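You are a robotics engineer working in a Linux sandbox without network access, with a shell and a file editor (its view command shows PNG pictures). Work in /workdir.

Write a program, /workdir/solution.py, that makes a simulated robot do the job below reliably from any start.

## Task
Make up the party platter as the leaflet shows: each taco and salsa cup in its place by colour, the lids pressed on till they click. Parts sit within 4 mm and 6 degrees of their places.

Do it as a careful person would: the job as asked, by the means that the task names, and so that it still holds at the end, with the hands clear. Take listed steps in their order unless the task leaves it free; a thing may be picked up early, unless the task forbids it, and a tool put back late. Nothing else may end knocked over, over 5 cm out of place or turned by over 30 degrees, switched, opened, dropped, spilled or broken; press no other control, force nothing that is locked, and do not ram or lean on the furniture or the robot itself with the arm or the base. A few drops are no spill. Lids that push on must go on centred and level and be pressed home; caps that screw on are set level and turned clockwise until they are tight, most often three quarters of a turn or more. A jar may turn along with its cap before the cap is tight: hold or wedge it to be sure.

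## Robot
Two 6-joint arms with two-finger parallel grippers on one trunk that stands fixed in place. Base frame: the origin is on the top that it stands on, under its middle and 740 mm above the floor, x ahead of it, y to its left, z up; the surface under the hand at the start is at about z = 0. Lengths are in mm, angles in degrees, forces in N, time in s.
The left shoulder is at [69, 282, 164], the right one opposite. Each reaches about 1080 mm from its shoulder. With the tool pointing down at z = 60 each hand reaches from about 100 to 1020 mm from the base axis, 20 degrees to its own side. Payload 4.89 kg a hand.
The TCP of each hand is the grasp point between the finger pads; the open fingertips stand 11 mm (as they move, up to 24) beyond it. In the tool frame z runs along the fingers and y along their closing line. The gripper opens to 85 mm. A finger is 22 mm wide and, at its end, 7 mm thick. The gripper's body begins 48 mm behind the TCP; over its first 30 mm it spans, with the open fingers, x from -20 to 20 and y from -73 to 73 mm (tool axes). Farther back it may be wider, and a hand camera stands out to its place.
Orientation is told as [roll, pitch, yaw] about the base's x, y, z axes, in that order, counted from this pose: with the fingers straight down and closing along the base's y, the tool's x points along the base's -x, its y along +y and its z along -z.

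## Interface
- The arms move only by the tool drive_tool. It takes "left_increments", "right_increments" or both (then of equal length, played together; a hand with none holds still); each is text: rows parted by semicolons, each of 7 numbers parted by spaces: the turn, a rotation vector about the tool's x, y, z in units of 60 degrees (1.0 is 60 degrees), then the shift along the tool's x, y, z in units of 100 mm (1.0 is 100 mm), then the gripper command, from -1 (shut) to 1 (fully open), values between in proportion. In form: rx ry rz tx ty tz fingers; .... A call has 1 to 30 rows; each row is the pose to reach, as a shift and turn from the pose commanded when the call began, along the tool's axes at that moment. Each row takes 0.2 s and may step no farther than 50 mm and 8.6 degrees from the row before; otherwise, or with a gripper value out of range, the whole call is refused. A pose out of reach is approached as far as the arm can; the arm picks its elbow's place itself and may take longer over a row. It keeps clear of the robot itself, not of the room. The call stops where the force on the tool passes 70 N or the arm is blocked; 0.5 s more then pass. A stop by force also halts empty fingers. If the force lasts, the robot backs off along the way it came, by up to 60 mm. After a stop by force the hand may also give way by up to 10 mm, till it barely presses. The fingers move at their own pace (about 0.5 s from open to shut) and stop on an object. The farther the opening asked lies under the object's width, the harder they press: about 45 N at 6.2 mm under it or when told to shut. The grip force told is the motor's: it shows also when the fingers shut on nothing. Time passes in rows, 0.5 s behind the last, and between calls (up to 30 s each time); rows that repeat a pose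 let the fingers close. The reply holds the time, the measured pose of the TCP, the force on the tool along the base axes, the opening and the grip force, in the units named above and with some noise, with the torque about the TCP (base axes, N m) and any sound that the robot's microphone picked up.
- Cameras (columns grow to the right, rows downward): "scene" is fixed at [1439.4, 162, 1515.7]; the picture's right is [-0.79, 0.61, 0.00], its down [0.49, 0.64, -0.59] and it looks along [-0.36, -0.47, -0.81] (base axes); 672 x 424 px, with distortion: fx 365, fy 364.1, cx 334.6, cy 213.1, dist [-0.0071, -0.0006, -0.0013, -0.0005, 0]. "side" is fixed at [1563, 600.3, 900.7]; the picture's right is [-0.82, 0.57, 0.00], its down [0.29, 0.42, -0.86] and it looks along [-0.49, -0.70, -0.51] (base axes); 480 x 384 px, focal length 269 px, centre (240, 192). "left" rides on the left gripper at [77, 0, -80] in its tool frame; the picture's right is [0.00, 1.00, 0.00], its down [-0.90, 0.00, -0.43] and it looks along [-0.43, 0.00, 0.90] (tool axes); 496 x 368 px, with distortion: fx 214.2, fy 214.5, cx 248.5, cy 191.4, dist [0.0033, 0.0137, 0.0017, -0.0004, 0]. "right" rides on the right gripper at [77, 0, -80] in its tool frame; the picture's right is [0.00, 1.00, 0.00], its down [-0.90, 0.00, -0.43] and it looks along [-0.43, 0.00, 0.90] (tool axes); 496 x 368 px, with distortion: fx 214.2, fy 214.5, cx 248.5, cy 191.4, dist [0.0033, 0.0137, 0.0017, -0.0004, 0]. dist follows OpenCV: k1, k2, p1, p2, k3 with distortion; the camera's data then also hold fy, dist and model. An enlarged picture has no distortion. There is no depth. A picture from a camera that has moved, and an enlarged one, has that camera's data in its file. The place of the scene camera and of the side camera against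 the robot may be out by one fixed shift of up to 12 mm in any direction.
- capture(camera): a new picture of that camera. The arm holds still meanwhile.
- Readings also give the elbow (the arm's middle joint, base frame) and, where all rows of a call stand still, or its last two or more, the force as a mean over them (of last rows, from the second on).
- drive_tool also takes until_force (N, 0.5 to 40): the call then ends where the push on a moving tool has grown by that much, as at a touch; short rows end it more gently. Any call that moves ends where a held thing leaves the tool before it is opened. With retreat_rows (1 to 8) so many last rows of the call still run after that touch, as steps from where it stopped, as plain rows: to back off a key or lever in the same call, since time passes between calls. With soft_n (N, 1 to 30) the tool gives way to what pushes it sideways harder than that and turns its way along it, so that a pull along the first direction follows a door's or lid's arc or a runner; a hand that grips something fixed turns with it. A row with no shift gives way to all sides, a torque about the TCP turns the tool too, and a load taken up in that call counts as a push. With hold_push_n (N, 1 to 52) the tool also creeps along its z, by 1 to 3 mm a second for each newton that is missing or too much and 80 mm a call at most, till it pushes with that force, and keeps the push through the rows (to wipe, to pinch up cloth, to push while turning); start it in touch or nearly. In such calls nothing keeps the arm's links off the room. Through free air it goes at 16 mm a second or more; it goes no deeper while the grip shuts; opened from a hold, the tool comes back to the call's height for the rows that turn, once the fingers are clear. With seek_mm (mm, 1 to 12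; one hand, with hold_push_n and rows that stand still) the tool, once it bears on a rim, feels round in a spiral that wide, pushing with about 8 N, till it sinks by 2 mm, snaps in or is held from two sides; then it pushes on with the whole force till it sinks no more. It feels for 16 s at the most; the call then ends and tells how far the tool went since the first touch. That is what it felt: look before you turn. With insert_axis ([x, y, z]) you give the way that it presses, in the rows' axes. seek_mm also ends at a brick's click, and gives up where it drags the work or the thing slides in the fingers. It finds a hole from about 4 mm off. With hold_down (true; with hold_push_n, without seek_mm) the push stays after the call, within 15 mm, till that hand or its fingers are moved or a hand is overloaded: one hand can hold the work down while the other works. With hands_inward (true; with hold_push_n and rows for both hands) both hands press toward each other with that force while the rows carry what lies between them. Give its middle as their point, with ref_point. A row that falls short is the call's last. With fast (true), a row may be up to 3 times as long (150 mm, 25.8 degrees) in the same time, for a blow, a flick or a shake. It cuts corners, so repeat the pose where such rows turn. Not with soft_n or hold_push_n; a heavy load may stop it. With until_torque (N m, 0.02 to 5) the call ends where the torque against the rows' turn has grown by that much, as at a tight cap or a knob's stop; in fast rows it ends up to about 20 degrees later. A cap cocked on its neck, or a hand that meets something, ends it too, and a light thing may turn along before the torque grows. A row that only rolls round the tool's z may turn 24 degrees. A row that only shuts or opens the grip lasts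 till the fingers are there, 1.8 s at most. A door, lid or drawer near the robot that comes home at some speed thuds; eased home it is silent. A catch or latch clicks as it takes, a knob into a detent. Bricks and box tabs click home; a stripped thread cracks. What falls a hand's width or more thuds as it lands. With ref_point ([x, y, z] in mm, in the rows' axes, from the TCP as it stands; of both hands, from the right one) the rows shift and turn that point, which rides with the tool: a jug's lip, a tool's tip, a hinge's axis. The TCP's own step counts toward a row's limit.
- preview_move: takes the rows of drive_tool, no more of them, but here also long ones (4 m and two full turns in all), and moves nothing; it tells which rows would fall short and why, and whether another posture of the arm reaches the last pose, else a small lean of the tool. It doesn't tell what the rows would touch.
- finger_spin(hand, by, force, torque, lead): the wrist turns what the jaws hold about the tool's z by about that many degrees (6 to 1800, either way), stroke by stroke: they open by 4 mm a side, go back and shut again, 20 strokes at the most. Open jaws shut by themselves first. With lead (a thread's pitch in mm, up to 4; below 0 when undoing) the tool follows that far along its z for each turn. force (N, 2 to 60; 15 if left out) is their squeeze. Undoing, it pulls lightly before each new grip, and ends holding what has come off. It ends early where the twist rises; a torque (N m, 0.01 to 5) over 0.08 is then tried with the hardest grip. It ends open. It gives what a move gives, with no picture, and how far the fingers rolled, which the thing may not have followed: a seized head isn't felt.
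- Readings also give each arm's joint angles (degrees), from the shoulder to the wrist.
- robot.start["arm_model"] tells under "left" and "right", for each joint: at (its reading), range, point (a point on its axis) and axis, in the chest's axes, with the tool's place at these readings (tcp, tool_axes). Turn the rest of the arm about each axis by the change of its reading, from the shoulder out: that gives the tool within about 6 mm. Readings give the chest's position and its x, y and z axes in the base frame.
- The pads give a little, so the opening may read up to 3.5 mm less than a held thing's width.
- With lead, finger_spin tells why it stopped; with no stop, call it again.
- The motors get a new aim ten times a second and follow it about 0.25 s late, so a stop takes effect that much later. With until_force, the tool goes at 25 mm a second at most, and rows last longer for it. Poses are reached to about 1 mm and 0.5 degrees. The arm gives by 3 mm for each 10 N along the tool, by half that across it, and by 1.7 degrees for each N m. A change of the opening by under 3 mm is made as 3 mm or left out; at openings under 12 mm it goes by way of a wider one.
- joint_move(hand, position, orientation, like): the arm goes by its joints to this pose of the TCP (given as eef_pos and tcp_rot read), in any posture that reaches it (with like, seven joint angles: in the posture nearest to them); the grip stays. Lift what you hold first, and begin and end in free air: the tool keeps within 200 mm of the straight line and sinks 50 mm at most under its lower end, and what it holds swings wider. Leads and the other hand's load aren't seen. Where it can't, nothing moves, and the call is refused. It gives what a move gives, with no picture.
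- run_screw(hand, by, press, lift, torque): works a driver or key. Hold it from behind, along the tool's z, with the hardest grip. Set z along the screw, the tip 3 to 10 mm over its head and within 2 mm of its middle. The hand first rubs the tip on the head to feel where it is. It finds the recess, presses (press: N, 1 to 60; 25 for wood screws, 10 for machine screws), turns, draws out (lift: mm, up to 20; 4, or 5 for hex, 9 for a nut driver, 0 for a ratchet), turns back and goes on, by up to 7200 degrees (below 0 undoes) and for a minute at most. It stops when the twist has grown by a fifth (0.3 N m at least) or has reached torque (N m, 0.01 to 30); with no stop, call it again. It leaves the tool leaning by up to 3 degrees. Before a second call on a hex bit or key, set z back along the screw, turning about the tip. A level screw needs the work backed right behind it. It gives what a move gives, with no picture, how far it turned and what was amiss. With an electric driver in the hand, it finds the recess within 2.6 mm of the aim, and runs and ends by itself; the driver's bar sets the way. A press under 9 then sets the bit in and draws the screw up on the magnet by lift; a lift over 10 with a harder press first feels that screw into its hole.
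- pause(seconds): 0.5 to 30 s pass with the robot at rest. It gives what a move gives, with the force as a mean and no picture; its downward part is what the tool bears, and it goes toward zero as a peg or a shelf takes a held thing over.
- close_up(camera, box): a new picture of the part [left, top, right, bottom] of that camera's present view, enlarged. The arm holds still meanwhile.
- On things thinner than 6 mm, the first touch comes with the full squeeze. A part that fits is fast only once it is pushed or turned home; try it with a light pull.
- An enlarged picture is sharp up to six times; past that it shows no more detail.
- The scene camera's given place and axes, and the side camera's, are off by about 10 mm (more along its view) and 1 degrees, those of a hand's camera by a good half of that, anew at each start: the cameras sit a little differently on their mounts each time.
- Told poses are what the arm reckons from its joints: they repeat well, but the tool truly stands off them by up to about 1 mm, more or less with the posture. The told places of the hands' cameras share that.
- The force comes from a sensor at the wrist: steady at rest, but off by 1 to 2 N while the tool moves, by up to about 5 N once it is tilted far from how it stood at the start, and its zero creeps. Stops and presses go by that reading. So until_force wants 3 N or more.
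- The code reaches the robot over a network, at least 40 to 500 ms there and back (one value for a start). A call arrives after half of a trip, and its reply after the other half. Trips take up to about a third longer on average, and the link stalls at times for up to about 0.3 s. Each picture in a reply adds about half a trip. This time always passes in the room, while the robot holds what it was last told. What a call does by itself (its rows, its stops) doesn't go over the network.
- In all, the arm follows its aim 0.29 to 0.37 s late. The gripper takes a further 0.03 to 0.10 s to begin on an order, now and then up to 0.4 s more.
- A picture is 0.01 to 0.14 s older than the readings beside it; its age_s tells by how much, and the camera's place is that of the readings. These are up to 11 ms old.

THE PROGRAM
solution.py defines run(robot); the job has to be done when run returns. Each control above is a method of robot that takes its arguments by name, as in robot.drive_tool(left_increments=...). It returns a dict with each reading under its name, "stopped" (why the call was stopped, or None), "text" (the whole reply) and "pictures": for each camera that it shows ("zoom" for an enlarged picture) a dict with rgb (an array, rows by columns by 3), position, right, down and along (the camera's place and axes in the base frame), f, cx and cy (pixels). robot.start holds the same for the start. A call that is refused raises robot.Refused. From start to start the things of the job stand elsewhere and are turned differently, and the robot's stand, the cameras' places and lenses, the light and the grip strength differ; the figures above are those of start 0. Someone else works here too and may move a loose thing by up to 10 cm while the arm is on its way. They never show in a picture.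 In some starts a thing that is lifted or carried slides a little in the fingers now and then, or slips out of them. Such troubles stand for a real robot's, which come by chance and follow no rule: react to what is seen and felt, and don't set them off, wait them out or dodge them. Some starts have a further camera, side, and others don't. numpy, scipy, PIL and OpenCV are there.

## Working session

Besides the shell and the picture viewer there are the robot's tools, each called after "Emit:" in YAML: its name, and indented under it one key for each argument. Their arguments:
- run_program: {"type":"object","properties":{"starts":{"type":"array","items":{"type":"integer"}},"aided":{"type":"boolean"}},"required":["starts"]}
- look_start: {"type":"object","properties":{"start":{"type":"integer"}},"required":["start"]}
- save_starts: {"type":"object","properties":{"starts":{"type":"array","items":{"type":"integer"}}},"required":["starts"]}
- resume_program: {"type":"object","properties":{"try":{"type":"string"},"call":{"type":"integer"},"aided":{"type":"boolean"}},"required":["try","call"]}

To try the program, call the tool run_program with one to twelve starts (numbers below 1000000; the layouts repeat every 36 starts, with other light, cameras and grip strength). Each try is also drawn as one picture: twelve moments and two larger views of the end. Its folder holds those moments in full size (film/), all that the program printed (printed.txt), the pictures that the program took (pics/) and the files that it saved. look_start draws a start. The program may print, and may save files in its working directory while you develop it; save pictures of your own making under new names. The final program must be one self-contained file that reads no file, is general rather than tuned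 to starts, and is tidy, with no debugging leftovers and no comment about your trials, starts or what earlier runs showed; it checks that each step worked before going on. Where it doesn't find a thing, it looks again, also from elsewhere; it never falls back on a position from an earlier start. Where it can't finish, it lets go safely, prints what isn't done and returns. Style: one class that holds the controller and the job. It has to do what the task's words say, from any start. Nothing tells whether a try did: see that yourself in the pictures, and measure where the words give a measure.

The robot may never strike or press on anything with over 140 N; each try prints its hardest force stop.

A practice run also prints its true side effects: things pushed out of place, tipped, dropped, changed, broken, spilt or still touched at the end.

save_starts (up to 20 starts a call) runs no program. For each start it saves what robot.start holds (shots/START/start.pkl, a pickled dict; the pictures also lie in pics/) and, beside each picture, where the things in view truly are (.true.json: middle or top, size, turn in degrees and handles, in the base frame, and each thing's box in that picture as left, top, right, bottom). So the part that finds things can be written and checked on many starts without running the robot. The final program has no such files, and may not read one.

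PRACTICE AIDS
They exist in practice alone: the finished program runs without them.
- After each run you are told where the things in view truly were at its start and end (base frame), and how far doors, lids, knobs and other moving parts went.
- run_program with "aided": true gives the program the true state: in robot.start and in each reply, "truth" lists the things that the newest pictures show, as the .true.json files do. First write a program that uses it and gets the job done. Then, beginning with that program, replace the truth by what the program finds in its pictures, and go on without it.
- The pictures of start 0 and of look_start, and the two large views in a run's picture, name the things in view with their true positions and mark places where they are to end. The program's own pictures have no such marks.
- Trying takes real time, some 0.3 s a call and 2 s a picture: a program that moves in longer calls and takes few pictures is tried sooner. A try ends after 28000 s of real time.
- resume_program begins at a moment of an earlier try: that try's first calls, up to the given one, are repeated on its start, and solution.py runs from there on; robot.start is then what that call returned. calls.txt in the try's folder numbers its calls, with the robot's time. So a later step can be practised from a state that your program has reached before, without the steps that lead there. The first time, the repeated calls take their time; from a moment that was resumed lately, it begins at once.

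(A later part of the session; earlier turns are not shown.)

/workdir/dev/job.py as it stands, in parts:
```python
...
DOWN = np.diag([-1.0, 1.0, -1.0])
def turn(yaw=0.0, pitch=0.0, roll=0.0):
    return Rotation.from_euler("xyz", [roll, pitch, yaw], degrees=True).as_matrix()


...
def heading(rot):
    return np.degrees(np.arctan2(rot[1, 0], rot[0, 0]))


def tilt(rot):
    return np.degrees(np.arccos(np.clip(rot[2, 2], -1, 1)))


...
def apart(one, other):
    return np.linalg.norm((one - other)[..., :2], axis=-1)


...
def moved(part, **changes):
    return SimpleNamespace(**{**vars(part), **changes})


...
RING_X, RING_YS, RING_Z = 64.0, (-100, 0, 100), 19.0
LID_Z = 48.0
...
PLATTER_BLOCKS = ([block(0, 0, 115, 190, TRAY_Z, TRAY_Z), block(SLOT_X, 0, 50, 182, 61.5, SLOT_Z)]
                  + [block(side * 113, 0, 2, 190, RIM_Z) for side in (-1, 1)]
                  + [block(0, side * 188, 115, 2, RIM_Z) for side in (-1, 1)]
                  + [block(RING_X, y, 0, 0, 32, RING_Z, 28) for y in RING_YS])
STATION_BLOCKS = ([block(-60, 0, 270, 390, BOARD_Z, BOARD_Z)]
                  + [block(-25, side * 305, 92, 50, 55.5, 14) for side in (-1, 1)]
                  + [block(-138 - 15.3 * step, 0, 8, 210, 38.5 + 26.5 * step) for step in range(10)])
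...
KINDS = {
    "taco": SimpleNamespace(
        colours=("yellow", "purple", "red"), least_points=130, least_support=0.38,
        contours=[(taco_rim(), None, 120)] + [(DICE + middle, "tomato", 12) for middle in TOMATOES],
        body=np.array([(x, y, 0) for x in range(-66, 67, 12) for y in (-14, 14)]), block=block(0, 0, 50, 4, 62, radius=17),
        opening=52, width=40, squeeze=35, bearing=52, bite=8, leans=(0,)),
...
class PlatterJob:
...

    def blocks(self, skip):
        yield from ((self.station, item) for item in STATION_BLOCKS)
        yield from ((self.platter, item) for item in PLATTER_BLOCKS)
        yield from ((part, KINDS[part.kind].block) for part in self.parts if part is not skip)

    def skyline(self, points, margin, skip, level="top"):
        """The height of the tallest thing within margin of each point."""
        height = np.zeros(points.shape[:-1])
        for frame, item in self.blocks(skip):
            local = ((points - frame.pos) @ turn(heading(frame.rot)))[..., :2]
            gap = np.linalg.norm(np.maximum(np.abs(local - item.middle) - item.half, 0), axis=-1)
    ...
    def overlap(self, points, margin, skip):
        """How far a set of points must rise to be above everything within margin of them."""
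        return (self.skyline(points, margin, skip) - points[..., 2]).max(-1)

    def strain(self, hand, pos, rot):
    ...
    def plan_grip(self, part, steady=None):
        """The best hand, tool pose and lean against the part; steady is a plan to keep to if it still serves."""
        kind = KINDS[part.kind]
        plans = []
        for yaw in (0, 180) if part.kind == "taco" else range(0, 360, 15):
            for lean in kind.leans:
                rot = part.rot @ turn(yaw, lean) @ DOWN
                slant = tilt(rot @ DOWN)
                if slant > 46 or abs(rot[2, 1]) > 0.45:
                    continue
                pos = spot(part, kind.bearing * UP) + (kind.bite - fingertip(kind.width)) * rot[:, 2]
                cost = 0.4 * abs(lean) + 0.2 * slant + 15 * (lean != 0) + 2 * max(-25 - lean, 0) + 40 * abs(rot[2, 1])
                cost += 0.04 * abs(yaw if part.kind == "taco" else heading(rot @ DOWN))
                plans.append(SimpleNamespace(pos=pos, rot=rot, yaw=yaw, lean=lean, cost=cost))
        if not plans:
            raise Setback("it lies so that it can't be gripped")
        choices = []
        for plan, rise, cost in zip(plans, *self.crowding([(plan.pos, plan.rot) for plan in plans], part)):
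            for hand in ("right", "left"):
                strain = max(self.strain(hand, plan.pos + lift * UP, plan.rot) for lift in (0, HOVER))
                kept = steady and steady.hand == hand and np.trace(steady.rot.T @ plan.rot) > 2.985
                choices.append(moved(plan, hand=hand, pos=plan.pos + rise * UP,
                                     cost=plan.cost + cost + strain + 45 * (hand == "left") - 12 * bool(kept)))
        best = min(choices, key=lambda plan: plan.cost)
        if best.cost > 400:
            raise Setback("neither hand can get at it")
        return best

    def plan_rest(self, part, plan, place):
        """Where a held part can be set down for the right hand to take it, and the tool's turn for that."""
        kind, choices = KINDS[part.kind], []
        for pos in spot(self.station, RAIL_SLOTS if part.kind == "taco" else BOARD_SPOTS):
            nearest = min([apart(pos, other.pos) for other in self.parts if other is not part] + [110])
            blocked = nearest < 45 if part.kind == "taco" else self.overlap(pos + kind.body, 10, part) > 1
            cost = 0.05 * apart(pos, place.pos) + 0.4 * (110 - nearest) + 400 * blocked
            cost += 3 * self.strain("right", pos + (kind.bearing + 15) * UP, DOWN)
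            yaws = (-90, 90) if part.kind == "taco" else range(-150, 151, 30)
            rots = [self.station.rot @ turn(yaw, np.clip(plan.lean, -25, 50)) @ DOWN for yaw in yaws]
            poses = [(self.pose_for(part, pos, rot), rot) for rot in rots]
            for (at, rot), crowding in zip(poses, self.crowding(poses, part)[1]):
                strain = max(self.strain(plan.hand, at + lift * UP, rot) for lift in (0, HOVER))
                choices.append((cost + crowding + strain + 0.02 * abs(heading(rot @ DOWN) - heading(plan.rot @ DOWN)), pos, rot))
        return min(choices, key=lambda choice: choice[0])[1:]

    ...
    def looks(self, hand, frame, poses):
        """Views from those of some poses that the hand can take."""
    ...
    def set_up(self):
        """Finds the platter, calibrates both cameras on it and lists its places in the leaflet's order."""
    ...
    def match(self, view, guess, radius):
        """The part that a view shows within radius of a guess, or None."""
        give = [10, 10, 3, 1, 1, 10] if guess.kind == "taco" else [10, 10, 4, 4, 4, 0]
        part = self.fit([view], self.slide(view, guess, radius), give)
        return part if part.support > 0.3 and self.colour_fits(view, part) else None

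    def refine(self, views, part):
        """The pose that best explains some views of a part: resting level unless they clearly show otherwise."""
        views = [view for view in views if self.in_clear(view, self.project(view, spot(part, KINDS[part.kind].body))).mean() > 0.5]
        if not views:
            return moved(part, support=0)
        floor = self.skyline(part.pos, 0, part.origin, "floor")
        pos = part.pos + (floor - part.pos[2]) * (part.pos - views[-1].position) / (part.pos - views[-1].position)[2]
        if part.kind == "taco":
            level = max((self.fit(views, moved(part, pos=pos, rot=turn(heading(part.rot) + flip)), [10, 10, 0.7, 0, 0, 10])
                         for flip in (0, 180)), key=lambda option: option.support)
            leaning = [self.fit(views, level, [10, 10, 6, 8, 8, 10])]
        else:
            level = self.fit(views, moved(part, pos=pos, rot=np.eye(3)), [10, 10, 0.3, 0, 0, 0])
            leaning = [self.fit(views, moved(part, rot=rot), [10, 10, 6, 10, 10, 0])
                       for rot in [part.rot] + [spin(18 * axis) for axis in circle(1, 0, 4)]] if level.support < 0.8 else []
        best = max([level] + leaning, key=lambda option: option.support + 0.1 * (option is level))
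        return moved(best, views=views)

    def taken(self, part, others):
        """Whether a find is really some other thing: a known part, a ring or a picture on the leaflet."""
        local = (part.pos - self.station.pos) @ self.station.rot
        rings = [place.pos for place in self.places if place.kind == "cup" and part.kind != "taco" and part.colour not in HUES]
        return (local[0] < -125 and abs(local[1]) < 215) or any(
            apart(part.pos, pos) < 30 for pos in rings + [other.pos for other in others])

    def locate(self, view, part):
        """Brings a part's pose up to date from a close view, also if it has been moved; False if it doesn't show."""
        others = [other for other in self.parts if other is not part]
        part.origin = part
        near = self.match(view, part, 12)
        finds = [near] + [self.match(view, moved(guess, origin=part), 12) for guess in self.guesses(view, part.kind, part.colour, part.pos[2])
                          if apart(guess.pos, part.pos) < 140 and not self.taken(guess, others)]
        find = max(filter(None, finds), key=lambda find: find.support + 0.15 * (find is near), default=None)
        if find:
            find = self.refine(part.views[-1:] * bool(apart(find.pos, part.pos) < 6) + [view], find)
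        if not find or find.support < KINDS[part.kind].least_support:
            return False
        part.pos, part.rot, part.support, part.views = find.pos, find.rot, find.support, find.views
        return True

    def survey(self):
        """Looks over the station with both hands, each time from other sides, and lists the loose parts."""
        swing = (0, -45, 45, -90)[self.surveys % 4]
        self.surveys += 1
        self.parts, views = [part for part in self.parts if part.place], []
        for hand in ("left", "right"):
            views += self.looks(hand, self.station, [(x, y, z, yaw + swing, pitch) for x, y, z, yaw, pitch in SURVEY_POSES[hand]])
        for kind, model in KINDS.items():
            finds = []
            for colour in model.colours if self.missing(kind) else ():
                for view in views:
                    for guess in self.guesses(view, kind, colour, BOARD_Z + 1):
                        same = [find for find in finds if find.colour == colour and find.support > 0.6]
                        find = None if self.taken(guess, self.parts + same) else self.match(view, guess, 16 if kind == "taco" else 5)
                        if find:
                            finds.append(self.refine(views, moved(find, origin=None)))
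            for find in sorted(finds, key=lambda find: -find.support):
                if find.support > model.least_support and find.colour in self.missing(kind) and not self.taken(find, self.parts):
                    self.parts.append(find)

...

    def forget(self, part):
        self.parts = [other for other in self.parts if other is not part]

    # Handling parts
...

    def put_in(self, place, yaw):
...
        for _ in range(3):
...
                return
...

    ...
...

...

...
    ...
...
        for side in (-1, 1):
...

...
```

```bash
        """Sets the right hand's load in its place, after a look at how it is held and at the platter."""
        for _ in range(3):
            rot = self.platter.rot @ turn(yaw) @ DOWN
            # A clear lid is looked at in front of the platter, where the plain board shows through it.
            above = place.pos + self.platter.rot @ {"taco": (0, 0, 60), "cup": (0, 0, 22), "lid": (62, 0, 12)}[place.kind]
            self.travel("right", (self.pose_for(self.load, above, rot), rot))
            view = self.look("right")
            self.check_grip(view)
            if not self.platter_stays(view):
                self.follow_platter()
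            elif self.set_down("right", place.pos, rot):
                return
        raise Setback("it doesn't go down into its place")

    def let_go(self, hand):
        """Opens the fingers, if they are shut on a part or were, and draws the hand up."""
        if self.load:
            self.follow_load(hand)
            part, self.load = self.load, None
            part.pos = np.r_[part.pos[:2], self.skyline(part.pos, 0, part, "floor")]
        opening = min((kind.opening for kind in KINDS.values() if kind.squeeze == self.openings[hand]), default=None)
        if opening:
            self.set_fingers(hand, opening)
        self.lift(hand, np.clip(150 - self.poses[hand][0][2], 10, HOVER))

    def put_away(self, hand):
        """Ends a move that went wrong: what the hand still holds is set down on a free spot."""
        try:
            if self.load and self.gripping(hand):
                self.set_down(hand, *self.plan_rest(self.load, self.load.plan, self.load))
        except Setback as setback:
            print("Setting it down:", setback)
        self.let_go(hand)

    def bring(self, part, place):
        """Moves a part to its place or, if the grip is awkward, to where the right hand can take it well."""
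        try:
            part.plan = plan = self.pick_up(part)
            if plan.hand == "right" and tilt(plan.rot @ DOWN) < 4 and plan.lean == 0:
                self.put_in(place, plan.yaw * 0.999 if part.kind == "taco" else 0)
            else:
                self.set_down(plan.hand, *self.plan_rest(part, plan, place))
            self.let_go(plan.hand)
        except Setback as setback:
            print(f"Moving the {self.name(place)}: {setback}")
            self.put_away(self.working)
        if not self.locate(self.look(self.working), part):
            self.forget(part)

    def press(self, lid, place):
        """Presses a lid that lies on its cup, harder step by step, till it clicks."""
        rot, top = self.platter.rot @ DOWN, place.pos + (12 + fingertip(20)) * UP
        self.openings["right"] = 20
        self.travel("right", (top + 50 * UP, rot))
        self.set_fingers("right", 20)
        self.drive("right", [(top + 12 * UP, rot)])
        touched = self.drive("right", [(top - 6 * UP, rot)], 1.5, until_force=4)
        level = touched and self.poses["right"][0][2] < top[2] + 3
        for _ in range(10 * level):
            if self.clicked or self.reading["right_ft_force"][2] > 50:
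                break
            pos, facing = self.poses["right"]
            self.drive("right", [(pos - 3 * UP, facing)] * 3, 1.5, until_force=40)
        self.lift("right", 80)
        if not touched:
            self.forget(lid)
        return self.clicked

    # The job

    @staticmethod
    def name(place):
        return f"{place.colour} {place.kind}" if place.colour else place.kind

    def seated(self, part, place, tolerance):
        """Whether a part was last seen in its place."""
        turned = abs(wrap(2 * (heading(part.rot) - heading(self.platter.rot)))) / 2 if part.kind == "taco" else 0
        slack = tolerance + {"taco": 0, "cup": 0.7, "lid": 2.5}[part.kind]
        return apart(part.pos, place.pos) < slack and abs(part.pos[2] - place.pos[2]) < 6 and max(turned, tilt(part.rot)) < 5

    def content(self, place):
        return next((part for part in self.parts if part.place is place), None)

    def fill(self, place):
        """Works on a place till the right part is seen in it, and a lid has clicked."""
        for attempt in range(ATTEMPTS):
            if place.colour in self.missing(place.kind):
                self.survey()
            loose = [part for part in self.parts if (part.kind, part.colour) == (place.kind, place.colour) and not part.place]
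            if not loose:
                continue
            part, self.clicked = min(loose, key=lambda part: apart(part.pos, place.pos)), False
            self.bring(part, place)
            if any(part is other for other in self.parts) and self.seated(part, place, min(2.2 + 0.4 * attempt, 3.3)):
                if place.kind != "lid" or self.clicked or self.press(part, place):
                    part.place = place
                    return

    def inspect(self):
        """Looks over the platter; a part that is no longer in its place counts as loose again."""
        for side in (-1, 1):
            view, = self.looks("right", self.platter, [(10, 85 * side, 170, 0, 10)])

    def run(self):
        try:
            self.set_up()
            self.survey()
            for place in self.places:
                if place.kind == "lid":
                    cups = [part for part in self.parts if part.kind == "cup" and part.place and apart(part.pos, place.pos) < 10]
                    if not cups:
                        continue
                    place.pos = np.r_[cups[0].pos[:2], LID_Z]
                self.fill(place)
            self.inspect()
        except (Setback, self.robot.Refused) as trouble:
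            print("Stopped:", trouble)
            if self.working:
                self.put_away(self.working)
        if self.working:
            self.park(self.working)
        undone = [self.name(place) for place in self.places if not self.content(place)] if self.places else ["everything"]
        print("Not done: " + ", ".join(undone) if undone else "The platter is made up.")


def run(robot):
    PlatterJob(robot).run()
E
cat > dev/rec.py <<'E'


# ---- practice recorder (not part of the final program)
import pickle as _pk, time as _tm, traceback as _tb
class _Rec:
    def __init__(s, r):
        s.r = r; s.Refused = r.Refused; s.start = r.start; s.log = [('start', {}, r.start)]; s.truth = r.start.get('truth'); s.t = 0; s.n = 0
    def __getattr__(s, k):
        def f(**kw):
            out = getattr(s.r, k)(**kw); s.log.append((k, kw, out)); s.n += 1
            s.truth = out.get('truth') or s.truth; s.t = out.get('t', s.t)
            for key in out:
                if 'leant' in key: print('!!! LEANT', s.n, key, out[key], out.get('right_eef_pos'), out.get('right_tcp_rot'))
            if out.get('heard') and out['heard'] != 'snap': print('!!! heard', s.n, out['heard'])
            return out
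        return f
class _Job(PlatterJob):
    def err(s, part):
        T = [t for t in (s.robot.truth or []) if (t['name'].endswith('taco') if part.kind == 'taco' else ('lid' in t['name']) if part.kind == 'lid' else 'salsa' in t['name'])]
        if not T: return ''
        c = spot(part, [0, 0, {'taco': 29, 'cup': 17, 'lid': 6.5}[part.kind]])
        t = min(T, key=lambda t: np.linalg.norm(c - t['centre']))
        return 'err%s T%d/%d' % (np.round(c - t['centre'], 1), tilt(part.rot), t.get('tilt', 0)) + (' y%.0f' % wrap(heading(part.rot) + 90 - t['yaw']) if part.kind == 'taco' else '')
    def say(s, *a): s.lines.append(' '.join(map(str, (s.robot.n, *a))))
    def loc(s, p): return np.round((p - s.station.pos) @ s.station.rot).astype(int)
    def locate(s, view, part):
        old = part.pos; ok = super().locate(view, part)
        s.say('  locate', part.kind, part.colour, ok, s.loc(part.pos), 'd%.1f' % apart(old, part.pos), 's%.2f' % part.support, 'T%.0f' % tilt(part.rot), s.err(part))
        if not ok or apart(old, part.pos) > 12: print(s.lines[-1])
        return ok
    def survey(s):
        super().survey()
        for p in s.parts: s.say('  survey', p.kind, p.colour, s.loc(p.pos), 's%.2f' % p.support, 'T%.0f' % tilt(p.rot), 'h%.0f' % heading(p.rot), len(p.views))
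        print(s.robot.n, 'survey', s.surveys, 'missing', [s.missing(k) for k in KINDS])
    def pick_up(s, part):
        p = super().pick_up(part); h = p.hand
        s.say('grip', h, 'yaw %.0f lean %d cost %.0f' % (heading(p.rot @ DOWN), p.lean, p.cost), 'w', s.widths[h], 'f', s.reading[h + '_gripper_force'], np.round(part.grip.pos, 1))
        if p.cost > 70 or p.lean: print(s.lines[-1])
        return p
    def check_grip(s, view):
        old = s.load.grip.pos; super().check_grip(view); s.follow_load(view.hand)
        s.say('  held', np.round(s.load.grip.pos - old, 1), s.err(s.load))
    def platter_stays(s, view):
        sight = s.fit([view], s.platter, [5, 5, 0, 0, 0, 1]); ok = super().platter_stays(view)
        s.say('  platter', ok, np.round(sight.pos - s.platter.pos, 1), 's%.2f' % sight.support)
        if not ok: print(s.lines[-1])
        return ok
    def set_down(s, hand, pos, rot):
        ok = super().set_down(hand, pos, rot)
        s.say('  down', hand, s.loc(pos), ok, 'dz %.1f' % (s.poses[hand][0] - s.pose_for(s.load, pos, rot))[2], bool(s.reading['stopped']))
        if not ok: print(s.lines[-1])
        return ok
    def seated(s, part, place, tol):
        ok = super().seated(part, place, tol); s.say('seated', ok, np.round(part.pos - place.pos, 1))
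        if not ok and apart(part.pos, place.pos) < 30: print(s.lines[-1], part.kind)
        return ok
    def press(s, lid, place):
        n = len(s.robot.log); ok = super().press(lid, place)
        s.say('press', ok, [(o['right_eef_pos'][2], round(o['right_ft_force'][2])) for k, kw, o in s.robot.log[n:] if 'until_force' in kw])
        if not ok: print(s.lines[-1])
        return ok
def run(robot):
    r = _Rec(robot); j = _Job(r); j.lines = []
    try: j.run()
    finally:
        open('log.txt', 'w').write('\n'.join(j.lines) + '\n')
        _pk.dump(r.log, open('rec.pkl', 'wb')); print('t', r.t, 'calls', r.n)
E
cat > dev/mk.sh <<'E'
#!/bin/sh
cd /workdir; if [ "$1" = final ]; then cp dev/job.py solution.py; else cat dev/job.py dev/rec.py > solution.py; fi; python3 -m py_compile solution.py
E
chmod +x dev/mk.sh; dev/mk.sh; python3 -m pyflakes dev/job.py 2>&1 | head
```

```text
python3.13: No module named pyflakes
```

```bash
cd /workdir/dev && python3 - <<'E'
s=open('job.py').read()
def rep(a,b,n=1):
    global s
    assert s.count(a)>=1,a
    assert n==0 or s.count(a)==n,(a,s.count(a))
    s=s.replace(a,b)
rep('''    def blocks(self, skip):
        yield from ((self.station, item) for item in STATION_BLOCKS)
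        yield from ((self.platter, item) for item in PLATTER_BLOCKS)
        yield from ((part, KINDS[part.kind].block) for part in self.parts if part is not skip)

    def skyline(self, points, margin, skip, level="top"):
        """The height of the tallest thing within margin of each point."""
        height = np.zeros(points.shape[:-1])
        for frame, item in self.blocks(skip):
''','''    def others(self, part):
        return [other for other in self.parts if other is not part]

    def skyline(self, points, margin, parts, level="top"):
        """The height of the tallest thing within margin of each point, of the fixtures and some parts."""
        height = np.zeros(points.shape[:-1])
        blocks = [(self.station, item) for item in STATION_BLOCKS] + [(self.platter, item) for item in PLATTER_BLOCKS]
        for frame, item in blocks + [(part, KINDS[part.kind].block) for part in parts]:
''')
rep('''        return (self.skyline(points, margin, skip) - points[..., 2]).max(-1)
''','''        return (self.skyline(points, margin, self.others(skip)) - points[..., 2]).max(-1)

    def rest_height(self, part):
        """The height of what a part would rest on where it is."""
        return self.skyline(part.pos, 0, self.parts if part.kind == "lid" else [], "floor")
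''')
rep('''self.skyline(part.pos, 0, part.origin, "floor")
        pos = part.pos + (floor - part.pos[2]) * (part.pos - views[-1].position) / (part.pos - views[-1].position)[2]
''','''XX''')
rep('''        floor = XX''','''        sight_line = part.pos - views[-1].position
        pos = part.pos + (self.rest_height(part) - part.pos[2]) * sight_line / sight_line[2]
''')
rep('''                         for flip in (0, 180)), key=lambda option: option.support)
''','''                         for flip in (0, 180)), key=lambda option: option.support + 0.02 * (option.rot[:, 0] @ part.rot[:, 0]))
''')
rep('''        others = [other for other in self.parts if other is not part]
        part.origin = part
''','')
rep('''self.match(view, moved(guess, origin=part), 12)''','''self.match(view, guess, 12)''')
rep('''not self.taken(guess, others)]''','''not self.taken(guess, self.others(part))]''')
rep('''self.refine(views, moved(find, origin=None))''','''self.refine(views, find)''')
rep('''    def forget(self, part):
        self.parts = [other for other in self.parts if other is not part]
''','''    def forget(self, part):
        self.parts = self.others(part)
''')
rep('''for other in self.parts if other is not part] + [110])''','''for other in self.others(part)] + [110])''')
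rep('''self.skyline(part.pos, 0, part, "floor")]''','''self.rest_height(part)]''')
rep('''                cost = 0.4 * abs(lean) + 0.2 * slant + 15 * (lean != 0) + 2 * max(-25 - lean, 0) + 40 * abs(rot[2, 1])
                cost += 0.04 * abs(yaw if part.kind == "taco" else heading(rot @ DOWN))
                plans.append(SimpleNamespace(pos=pos, rot=rot, yaw=yaw, lean=lean, cost=cost))
''','''                direct = slant < 4 and lean == 0 and (part.kind != "taco" or yaw == 0)
                cost = 0.4 * abs(lean) + 2 * max(-25 - lean, 0) + 0.2 * slant + 40 * abs(rot[2, 1])
                cost += 25 * (not direct) + 0.04 * abs(heading(rot @ DOWN))
                plans.append(SimpleNamespace(pos=pos, rot=rot, lean=lean, direct=direct, cost=cost))
''')
rep('''            if plan.hand == "right" and tilt(plan.rot @ DOWN) < 4 and plan.lean == 0:
                self.put_in(place, plan.yaw * 0.999 if part.kind == "taco" else 0)
''','''            if plan.hand == "right" and plan.direct:
                self.put_in(place)
''')
rep("def put_in(self, place, yaw):","def put_in(self, place):")
rep("rot = self.platter.rot @ turn(yaw) @ DOWN\n            # A","rot = self.platter.rot @ DOWN\n            # A")
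i=s.index('    def inspect(self):'); j=s.index('        except (Setback, self.robot.Refused)')
s=s[:i]+'''    def inspect(self):
        """Looks over the platter; a part that two views don't show in its place counts as loose again."""
        lids = [part.pos for part in self.parts if part.kind == "lid" and part.place]
        for y in RING_YS:
            doubtful = [part for part in self.parts if part.place and abs(part.place.offset[1] - y) <= 50
                        and not (part.kind == "cup" and any(apart(part.pos, lid) < 30 for lid in lids))]
            for pose in ((10, y, 155, 0, 0), (20, y, 170, 30, 10)):
                for view in self.looks("right", self.platter, [pose] if doubtful else []):
                    doubtful = [part for part in doubtful if not (self.locate(view, part) and self.seated(part, part.place, 3.8))]
            for part in doubtful:
                part.place = None

    def make_up(self):
        """Fills the places in their order; a lid goes where its cup has come to stand."""
        for place in self.places:
            cups = [part for part in self.parts if part.kind == "cup" and part.place and apart(part.pos, place.pos) < 10]
            if place.kind == "lid" and cups:
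                place.pos = np.r_[cups[0].pos[:2], LID_Z]
            if not self.content(place) and (place.kind != "lid" or cups):
                self.fill(place)

    def run(self):
        try:
            self.set_up()
            for _ in range(3):
                self.make_up()
                self.inspect()
                if all(map(self.content, self.places)):
                    break
'''+s[j:]
open('job.py','w').write(s)
E
./mk.sh
```

```text
(no output)
```

Emit:
run_program:
  starts: [1]
  aided: true

```text
start 1: the program ran to its end; ended at 1647 s after 1015 calls; force stops 0; side effects: none; picture: runs/015_start1/film.png
truly, at the start (base frame, mm): party platter middle [498.0, -53.0, 37.0], turned 88.0 degrees; yellow taco middle [401.0, -355.0, 43.0], turned 178.0 degrees; purple taco middle [544.0, 250.0, 43.0], turned 178.0 degrees; red taco middle [424.0, 255.0, 43.0], turned 178.0 degrees; yellow taco middle [521.0, -359.0, 43.0], turned 178.0 degrees; purple taco middle [461.0, -357.0, 43.0], turned 178.0 degrees; red taco middle [484.0, 252.0, 43.0], turned 178.0 degrees; red salsa cup middle [597.0, -375.0, 29.0], turned -16.0 degrees; green salsa cup middle [664.0, -123.0, 29.0], turned 58.0 degrees; white salsa cup middle [662.0, -237.0, 29.0], turned 26.0 degrees; cup lid middle [677.0, 33.0, 18.0], turned 144.0 degrees; cup lid middle [667.0, 185.0, 18.0], turned 88.0 degrees; cup lid middle [667.0, 302.0, 18.0], turned 149.0 degrees; taco rail middle [484.0, 252.0, 34.0], turned 178.0 degrees; green prep board middle [438.0, -51.0, 6.0], turned 88.0 degrees; platter leaflet middle [271.0, -45.0, 145.0], turned 88.0 degrees
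truly, at the end (base frame, mm): party platter middle [498.0, -53.0, 37.0], turned 88.0 degrees; yellow taco middle [449.0, -202.0, 50.0], turned 88.0 degrees; purple taco middle [458.0, 38.0, 50.0], turned 88.0 degrees; red taco middle [460.0, 98.0, 50.0], turned 88.0 degrees; yellow taco middle [456.0, -23.0, 50.0], turned 88.0 degrees; purple taco middle [451.0, -142.0, 50.0], turned 88.0 degrees; red taco middle [453.0, -82.0, 50.0], turned 88.0 degrees; red salsa cup middle [558.0, -156.0, 36.0], turned -20.0 degrees; green salsa cup middle [556.0, -57.0, 46.0], turned 70.0 degrees; white salsa cup middle [674.0, 79.0, 29.0], turned 1.0 degrees; cup lid middle [558.0, -156.0, 53.0], turned 123.0 degrees; cup lid middle [570.0, -55.0, 57.0], turned 104.0 degrees; cup lid middle [674.0, 79.0, 46.0], turned 140.0 degrees; taco rail middle [461.0, -357.0, 34.0], turned 178.0 degrees; loose red shirt middle [378.0, 497.0, 44.0], its own corners (two of the hem, then the upper outer ends) [[473.0, 507.0, 5.0], [368.0, 478.0, 2.0], [458.0, 627.0, 12.0], [448.0, 438.0, 1.0]], the middle of its top edge [267.0, 530.0, 5.0], 12% lying open; taco rail middle [484.0, 252.0, 34.0], turned 178.0 degrees
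[None]]
725 survey 4 missing [[], ['green'], [None]]
741 survey 5 missing [[], ['green'], [None, None]]
757 survey 6 missing [[], ['green'], [None, None]]
774 survey 7 missing [[], ['green'], [None]]
791 survey 8 missing [[], ['green'], [None, None]]
808 survey 9 missing [[], ['green'], [None, None]]
825 survey 10 missing [[], ['green'], [None, None]]
827   locate cup white False [171 139  12] d0.0 s0.52 T0 err[-0.5  0.1 -0.1] T0/0
Moving the white cup: it isn't where it was seen
829   locate cup white False [171 139  12] d0.0 s0.52 T0 err[-0.5  0.1 -0.1] T0/0
846 survey 11 missing [[], ['green'], [None, None]]
849   locate cup white False [169 145  12] d0.0 s0.40 T0 err[-3.1  5.5 -0. ] T0/0
Moving the white cup: it isn't where it was seen
868 survey 12 missing [[], ['green'], [None]]
870   locate cup white False [173 135   7] d0.0 s0.47 T3 err[ 1.  -3.6 -5.1] T3/0
Moving the white cup: it isn't where it was seen
872   locate cup white False [173 135   7] d0.0 s0.47 T3 err[ 1.  -3.6 -5.1] T3/0
888 survey 13 missing [[], ['green'], [None, None]]
890   locate cup white False [172 140  12] d0.0 s0.49 T0 err[-0.2  0.1 -0.1] T0/0
Moving the white cup: it isn't where it was seen
892   locate cup white False [172 140  12] d0.0 s0.49 T0 err[-0.2  0.1 -0.1] T0/0
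909 survey 14 missing [[], ['green'], [None]]
911   locate cup white False [171 139  12] d0.0 s0.52 T0 err[-0.5  0.1 -0. ] T0/0
Moving the white cup: it isn't where it was seen
913   locate cup white False [171 139  12] d0.0 s0.52 T0 err[-0.5  0.1 -0. ] T0/0
929 survey 15 missing [[], ['green', 'white'], [None]]
947 survey 16 missing [[], ['green'], [None]]
949   locate cup white False [172 139  11] d0.0 s0.52 T1 err[ 0.3  0.2 -0.8] T1/0
Moving the white cup: it isn't where it was seen
951   locate cup white False [172 139  11] d0.0 s0.52 T1 err[ 0.3  0.2 -0.8] T1/0
967 survey 17 missing [[], ['green'], [None, None]]
970   locate cup white False [172 140  12] d0.0 s0.50 T0 err[-0.2  0.3 -0. ] T0/0
Moving the white cup: it isn't where it was seen
972   locate cup white False [172 140  12] d0.0 s0.50 T0 err[-0.2  0.3 -0. ] T0/0
988 survey 18 missing [[], ['green'], [None, None]]
990   locate cup white False [171 139  12] d0.0 s0.53 T0 err[-0.4  0.1 -0.1] T0/0
Moving the white cup: it isn't where it was seen
992   locate cup white False [171 139  12] d0.0 s0.53 T0 err[-0.4  0.1 -0.1] T0/0
1008 survey 19 missing [[], ['green', 'white'], [None, None]]
Not done: green cup, white cup, lid, lid
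t 1646.7 calls 1015
```

```bash
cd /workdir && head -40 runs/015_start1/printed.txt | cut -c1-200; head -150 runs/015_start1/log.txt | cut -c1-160
```

```text
37 survey 1 missing [[], [], []]
109   platter False [ 0.4 -0.1  0. ] s0.24
119   platter False [-0.  -0.3  0. ] s0.24
129   platter False [ 0.1 -0.3  0. ] s0.23
Moving the purple taco: it doesn't go down into its place
152   platter False [ 0.3 -0.3  0. ] s0.22
162   platter False [ 0.1 -0.3  0. ] s0.25
172   platter False [ 0.  -0.1  0. ] s0.22
Moving the purple taco: it doesn't go down into its place
195   platter False [ 0.2 -0.3  0. ] s0.24
205   platter False [0.2 0.  0. ] s0.24
215   platter False [ 0.1 -0.1  0. ] s0.23
Moving the purple taco: it doesn't go down into its place
324 seated False [-2.1  1.   0.5] lid
378 seated False [-0.4  0.1 -0.5] lid
393 seated False [ 1.5 -0.2 -1.2] lid
456   locate lid None False [65  0 48] d0.0 s0.74 T0 err[-1.3  0.5  1.5] T0/0
458 seated False [-1.7  0.  -1.5] lid
460   locate lid None False [ 65 101  48] d0.0 s0.76 T0 err[0.1 0.1 1.5] T0/0
462 seated False [-3.2  0.2 -1.2] lid
483 seated False [-0.8  0.1 -2.6] lid
502 seated False [-4.3 -2.6  1.2] lid
Moving the lid: neither hand can get at it
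504 seated False [-3.  -2.6 -1.7] lid
508   locate lid None False [61 -3 45] d0.0 s0.52 T28 err[-11.7  -1.2  -6.2] T28/52
Moving the lid: neither hand can get at it
519 seated False [  1.8  -1.4 -26.7] lid
Moving the lid: neither hand can get at it
521 seated False [  1.8  -1.5 -26.2] lid
Moving the lid: neither hand can get at it
523 seated False [  1.6  -1.5 -25.4] lid
Moving the lid: neither hand can get at it
525 seated False [  1.6  -1.6 -25.4] lid
Moving the lid: neither hand can get at it
527 seated False [  1.6  -1.6 -25.5] lid
Moving the lid: neither hand can get at it
529 seated False [  1.4  -1.6 -24.9] lid
Moving the lid: neither hand can get at it
531 seated False [  1.3  -1.8 -24.9] lid
545   down right [ 65 101  48] False dz 7.1 True
37   survey taco yellow [ -85 -305   14] s0.83 T0 h88 3
37   survey taco yellow [  35 -305   13] s0.79 T0 h88 4
37   survey taco red [-24 305  13] s0.75 T0 h88 4
37   survey taco red [-84 305  13] s0.65 T0 h87 3
37   survey taco purple [ 35 305  13] s0.64 T0 h87 4
37   survey taco purple [ -25 -305   13] s0.62 T0 h87 3
37   survey cup red [ 110 -318   12] s0.83 T0 h0 4
37   survey cup white [ 171 -177   12] s0.75 T0 h0 3
37   survey cup green [168 -63  12] s0.60 T0 h0 2
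37   survey lid None [156 361   9] s0.90 T5 h1 4
37   survey lid None [174  93  13] s0.80 T11 h0 4
37   survey lid None [160 245  12] s0.77 T0 h0 4
39   locate taco yellow True [ -85 -305   14] d0.2 s0.72 T0 err[-0.1 -0.7 -0.2] T0/0 y-0
41   locate taco yellow True [ -85 -305   14] d0.2 s0.81 T0 err[-0.3 -0.8  0.3] T0/0 y-0
44   locate taco yellow True [ -85 -305   14] d0.1 s0.74 T0 err[-0.4 -0.7  0.1] T0/0 y-0
45 grip right yaw 88 lean 0 cost 4 w 38.5 f 9.6 [-0.2  0.  67.7]
47   held [-0.6  0.2  0.6] err[-0.6  0.4 -0.9] T0/0 y1
47   platter True [-0.1 -0.   0. ] s0.43
49   down right [ -43 -150   21] True dz -0.5 True
52   locate taco yellow True [ -44 -150   21] d0.3 s0.81 T0 err[-1.  -0.5  0.1] T0/0 y-0
52 seated True [-0.6 -0.2  0.1]
54   locate taco purple True [ -25 -305   13] d0.2 s0.66 T0 err[-0.2 -0.9 -0.6] T0/0 y-1
56   locate taco purple True [ -25 -305   14] d0.4 s0.76 T0 err[-0.5 -0.6 -0.4] T0/0 y-0
59   locate taco purple True [ -25 -305   14] d0.1 s0.70 T0 err[-0.5 -0.6 -0.4] T0/0 y-0
60 grip right yaw 88 lean 0 cost 4 w 38.5 f 8.0 [ 0.6  0.  66.9]
62   held [-0.9 -0.   0.7] err[-0.1  0.2 -1.1] T0/1 y-0
62   platter True [0.1 0.3 0. ] s0.30
64   down right [-43 -90  21] True dz -1.3 True
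67   locate taco purple True [-43 -91  21] d0.5 s0.71 T0 err[ 0.  -0.8 -0.3] T0/0 y-1
67 seated True [ 0.2 -0.5 -0.3]
70   locate taco red True [-25 304  14] d0.8 s0.84 T0 err[-0.3 -0.8  0. ] T0/0 y-0
72   locate taco red True [-25 305  14] d0.2 s0.80 T0 err[-0.4 -0.7 -0.3] T0/0 y-0
75   locate taco red True [-25 305  14] d0.0 s0.73 T0 err[-0.4 -0.6 -0.4] T0/0 y-0
76 grip right yaw 88 lean 0 cost 4 w 38.5 f 8.0 [ 0.   0.  67.3]
78   held [-0.6 -0.5  0.5] err[-0.3  0.1 -0.1] T0/0 y-0
78   platter True [0.2 0.1 0. ] s0.28
80   down right [-43 -30  21] True dz -1.0 True
83   locate taco red True [-43 -30  21] d0.6 s0.81 T0 err[-0.4 -0.8  0.1] T0/0 y-0
83 seated True [-0.5 -0.5  0.1]
85   locate taco yellow True [  35 -305   14] d0.3 s0.52 T0 err[-0.5 -1.2 -0.2] T0/0 y-0
87   locate taco yellow True [  35 -305   14] d0.0 s0.80 T0 err[-0.5 -1.2 -0.1] T0/0 y-0
90   locate taco yellow True [  35 -305   14] d0.1 s0.71 T0 err[-0.6 -1.2 -0.1] T0/0 y-0
91 grip right yaw 88 lean 0 cost -8 w 38.5 f 8.2 [ 0.3 -0.  66.9]
94   held [-0.8 -2.1  2.1] err[-0.7  0.1 -0.2] T0/4 y0
94   platter True [0.4 0.5 0. ] s0.26
96   down right [-43  30  21] True dz -0.4 True
99   locate taco yellow True [-43  29  21] d1.1 s0.82 T0 err[-0.8 -0.5 -0. ] T0/0 y-0
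99 seated True [-0.1 -1.2 -0. ]
101   locate taco purple True [ 35 305  13] d0.4 s0.67 T0 err[-0.3 -0.3 -0.8] T0/0 y-0
103   locate taco purple True [ 35 305  13] d0.5 s0.71 T0 err[-0.2 -0.8 -0.5] T0/0 y-0
106   locate taco purple True [ 35 304  14] d0.3 s0.65 T0 err[-0.3 -1.  -0.4] T0/0 y-0
107 grip right yaw 88 lean 0 cost -8 w 38.5 f 7.6 [-0.  -0.  66.8]
109   held [-1.3 -0.6  0.8] err[-0.1 -0.3 -0.3] T0/1 y-0
109   platter False [ 0.4 -0.1  0. ] s0.24
119   held [-0.8 -1.5  2.2] err[ 1.3  0.2 -0.9] T0/4 y-0
119   platter False [-0.  -0.3  0. ] s0.24
129   held [-0.7 -0.8  0.8] err[ 1.6 -0.8 -2.1] T0/4 y-0
129   platter False [ 0.1 -0.3  0. ] s0.23
139   down right [ 35 305  14] True dz -2.3 False
142   locate taco purple True [ 36 302  14] d2.8 s0.78 T0 err[-0.7 -1.4 -0.2] T0/0 y-0
142 seated False [ 86.6 209.   -7.2]
144   locate taco purple True [ 36 302  14] d0.1 s0.77 T0 err[-0.7 -1.4 -0.3] T0/0 y-0
146   locate taco purple True [ 36 302  14] d0.1 s0.72 T0 err[-0.7 -1.5 -0.4] T0/0 y-0
149   locate taco purple True [ 36 302  14] d0.1 s0.64 T0 err[-0.6 -1.6 -0.2] T0/0 y-0
150 grip right yaw 88 lean 0 cost -8 w 38.1 f 9.6 [ 0.1 -0.  67.2]
152   held [-1.  -0.7  1. ] err[ 0.1 -0.6 -0.6] T0/0 y0
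152   platter False [ 0.3 -0.3  0. ] s0.22
162   held [-1.2 -1.6  2.4] err[ 0.8  0.5 -1. ] T0/5 y-0
162   platter False [ 0.1 -0.3  0. ] s0.25
172   held [-0.8 -0.8  0.6] err[ 1.3 -0.6 -1.5] T0/5 y0
172   platter False [ 0.  -0.1  0. ] s0.22
182   down right [ 35 305  14] True dz -1.4 True
185   locate taco purple True [ 36 302  14] d2.5 s0.77 T0 err[-0.3 -1.3 -0.2] T0/0 y-0
185 seated False [ 86.9 209.   -7.2]
187   locate taco purple True [ 36 302  14] d0.2 s0.75 T0 err[-0.2 -1.1 -0.3] T0/0 y-0
189   locate taco purple True [ 37 303  14] d0.1 s0.72 T0 err[-0.2 -1.  -0.4] T0/0 y-0
192   locate taco purple True [ 36 302  14] d0.3 s0.66 T0 err[-0.2 -1.3 -0.3] T0/0 y-0
193 grip right yaw 88 lean 0 cost -8 w 38.1 f 9.0 [ 0.9  0.  67.6]
195   held [-1.6 -0.7  1.2] err[ 0.5 -0.1 -0.7] T0/1 y-0
195   platter False [ 0.2 -0.3  0. ] s0.24
205   held [-1.3 -1.3  1.5] err[ 0.9 -0.2 -0.4] T0/4 y0
205   platter False [0.2 0.  0. ] s0.24
215   held [-1.1 -0.8  1. ] err[ 1.1 -1.  -1.3] T0/4 y0
215   platter False [ 0.1 -0.1  0. ] s0.23
225   down right [ 35 305  14] True dz 0.2 True
228   locate taco purple True [ 37 302  14] d3.7 s0.78 T0 err[ 0.  -1.2 -0.2] T0/0 y-0
228 seated False [ 87.4 209.   -7.2]
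230   locate taco purple True [ 37 303  14] d0.2 s0.77 T0 err[-0.  -1.  -0.3] T0/0 y-0
232   locate taco purple True [ 36 303  14] d0.2 s0.72 T0 err[-0.2 -0.9 -0.3] T0/0 y0
235   locate taco purple True [ 37 302  14] d0.2 s0.65 T0 err[-0.2 -1.1 -0.1] T0/0 y-0
236 grip right yaw 88 lean 0 cost -8 w 38.5 f 8.1 [ 1.1  0.  67.2]
238   held [-1.2 -0.7  1.5] err[ 0.3  0.2 -0.1] T0/1 y0
238   platter True [ 0.3 -0.4  0. ] s0.25
240   down right [-43  90  21] True dz -0.8 True
243   locate taco purple True [-43  90  21] d0.4 s0.70 T0 err[-0.9 -0.8  0. ] T0/0 y-1
243 seated True [-0.4 -0.6  0. ]
245   locate taco red True [-85 305  14] d0.5 s0.81 T0 err[-0.2 -1.4 -0.4] T0/0 y-0
247   locate taco red True [-85 305  14] d0.1 s0.81 T0 err[-0.3 -1.5 -0.3] T0/0 y-0
250   locate taco red True [-85 305  14] d0.1 s0.73 T0 err[-0.3 -1.4 -0.4] T0/0 y-0
251 grip right yaw 88 lean 0 cost -8 w 38.1 f 9.0 [ 0.4  0.  67.4]
253   held [-0.5 -0.3  0.5] err[-0.1 -0.7 -0.6] T0/0 y0
253   platter True [ 0.4 -0.3  0. ] s0.38
255   down right [-43 150  21] True dz -0.9 True
258   locate taco red True [-44 150  21] d1.0 s0.82 T0 err[-0.9 -0.4  0. ] T0/0 y-0
258 seated True [-0.7 -0.1  0. ]
261   locate cup red True [ 113 -318   10] d2.2 s0.65 T3 err[ 0.2 -0.9 -1.6] T2/0
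263   locate cup red True [ 111 -318   12] d2.0 s0.85 T0 err[-1.  -0.5  0.1] T0/0
266   locate cup red True [ 111 -318   12] d0.1 s0.73 T0 err[-1.1 -0.6  0.2] T0/0
267 grip right yaw 0 lean 0 cost -12 w 51.3 f 18.3 [ 0.1  0.  42.4]
269   held [-0.1 -0.3 -0.3] err[-0.7  0.3  0.3] T0/1
269   platter True [-0.1  0.   0. ] s0.53
271   down right [  64 -100   19] True dz 0.2 True
274   locate cup red True [  65 -100   19] d0.3 s0.85 T0 err[-0.6 -0.4  0. ] T0/0
274 seated True [ 0.8 -0.4  0. ]
276   locate cup green True [169 -63  12] d0.3 s0.70 T0 err[-0.7 -0.1 -0. ] T0/0
278   locate cup green True [169 -63  12] d0.1 s0.76 T0 err[-0.6 -0.1 -0.1] T0/0
281   locate cup green True [169 -63  12] d0.1 s0.68 T0 err[-0.7  0.  -0.2] T0/0
282 grip right yaw 0 lean 0 cost -12 w 50.8 f 16.9 [-0.8 -0.  42.7]
284   held [0.2 0.7 1.2] err[0.1 0.3 0.2] T0/4
284   platter True [ 0.1 -0.1  0. ] s0.48
286   down right [64  0 19] True dz 0.4 True
289   locate cup green True [64  0 19] d0.4 s0.75 T0 err[-1.  -0.8 -0. ] T0/0
289 seated True [-0.2 -0.7 -0. ]
291   locate cup white True [ 171 -177   12] d0.2 s0.69 T0 err[-0.8  0.2 -0. ] T0/0
293   locate cup white True [ 171 -177   12] d0.2 s0.67 T0 err[-0.8  0.   0.1] T0/0
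296   locate cup white True [ 170 -177   12] d0.3 s0.67 T0 err[-1.1 -0.   0.1] T0/0
297 grip right yaw 0 lean 0 cost -12 w 51.3 f 16.9 [ 0.8  0.  43.7]
299   held [ 0.2 -0.4 -0.5] err[-1.2 -0.1  1.3] T0/1
299   platter True [ 0.5 -0.3  0. ] s0.41
301   down right [ 64 100  19] True dz 0.5 True
304   locate cup white True [ 65 101  19] d1.0 s0.65 T0 err[ 0.1 -0.9  0. ] T0/0
304 seated True [1.2 0.2 0. ]
308   locate lid None True [176  92  10] d1.6 s0.87 T6 err[-0.1 -0.7 -1.1] T5/0
311   locate lid None True [176  93  12] d0.4 s0.85 T0 err[-0.4 -0.7  0.4] T0/0
313   locate lid None True [176  93  12] d0.4 s0.88 T0 err[-0.8 -0.5  0.5] T0/0
316   locate lid None True [176  93  12] d0.2 s0.92 T0 err[-1.  -0.6  0.6] T0/0
317 grip right yaw 30 lean 0 cost -11 w 58.1 f 18.0 [ 0.4 -0.  20.2]
319   held [ 1.2 -0.3 -0.5] err[-2.2 -0.4  1.3] T0/0
319   platter True [-0.1 -0.3  0. ] s0.61
321   down right [  65 -100   48] True dz 1.2 True
324   locate lid None True [ 63 -99  49] d1.5 s0.77 T6 err[-2.  -0.5  1. ] T6/0
324 seated False [-2.1  1.   0.5]
326   locate lid None True [ 64 -99  48] d1.0 s0.66 T0 err[-1.7 -0.3  0.5] T0/0
328   locate lid None True [ 65 -99  47] d1.1 s0.79 T7 err[-1.3 -0.4 -0.7] T6/0
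331   locate lid None True [ 64 -99  48] d1.3 s0.78 T3 err[-2.1 -0.3  1. ] T2/0
332 grip right yaw -15 lean 0 cost -7 w 57.6 f 17.9 [ 0.3 -0.  19.4]
334   held [-0.2  0.2 -0.6] err[-2.7 -0.1  1.8] T0/7
334   platter True [-0.1 -0.3  0. ] s0.62
336   down right [  65 -100   48] True dz 3.4 True
339   locate lid None True [  64 -100   48] d1.3 s0.78 T0 err[-0.3 -0.5  0.5] T0/0
```

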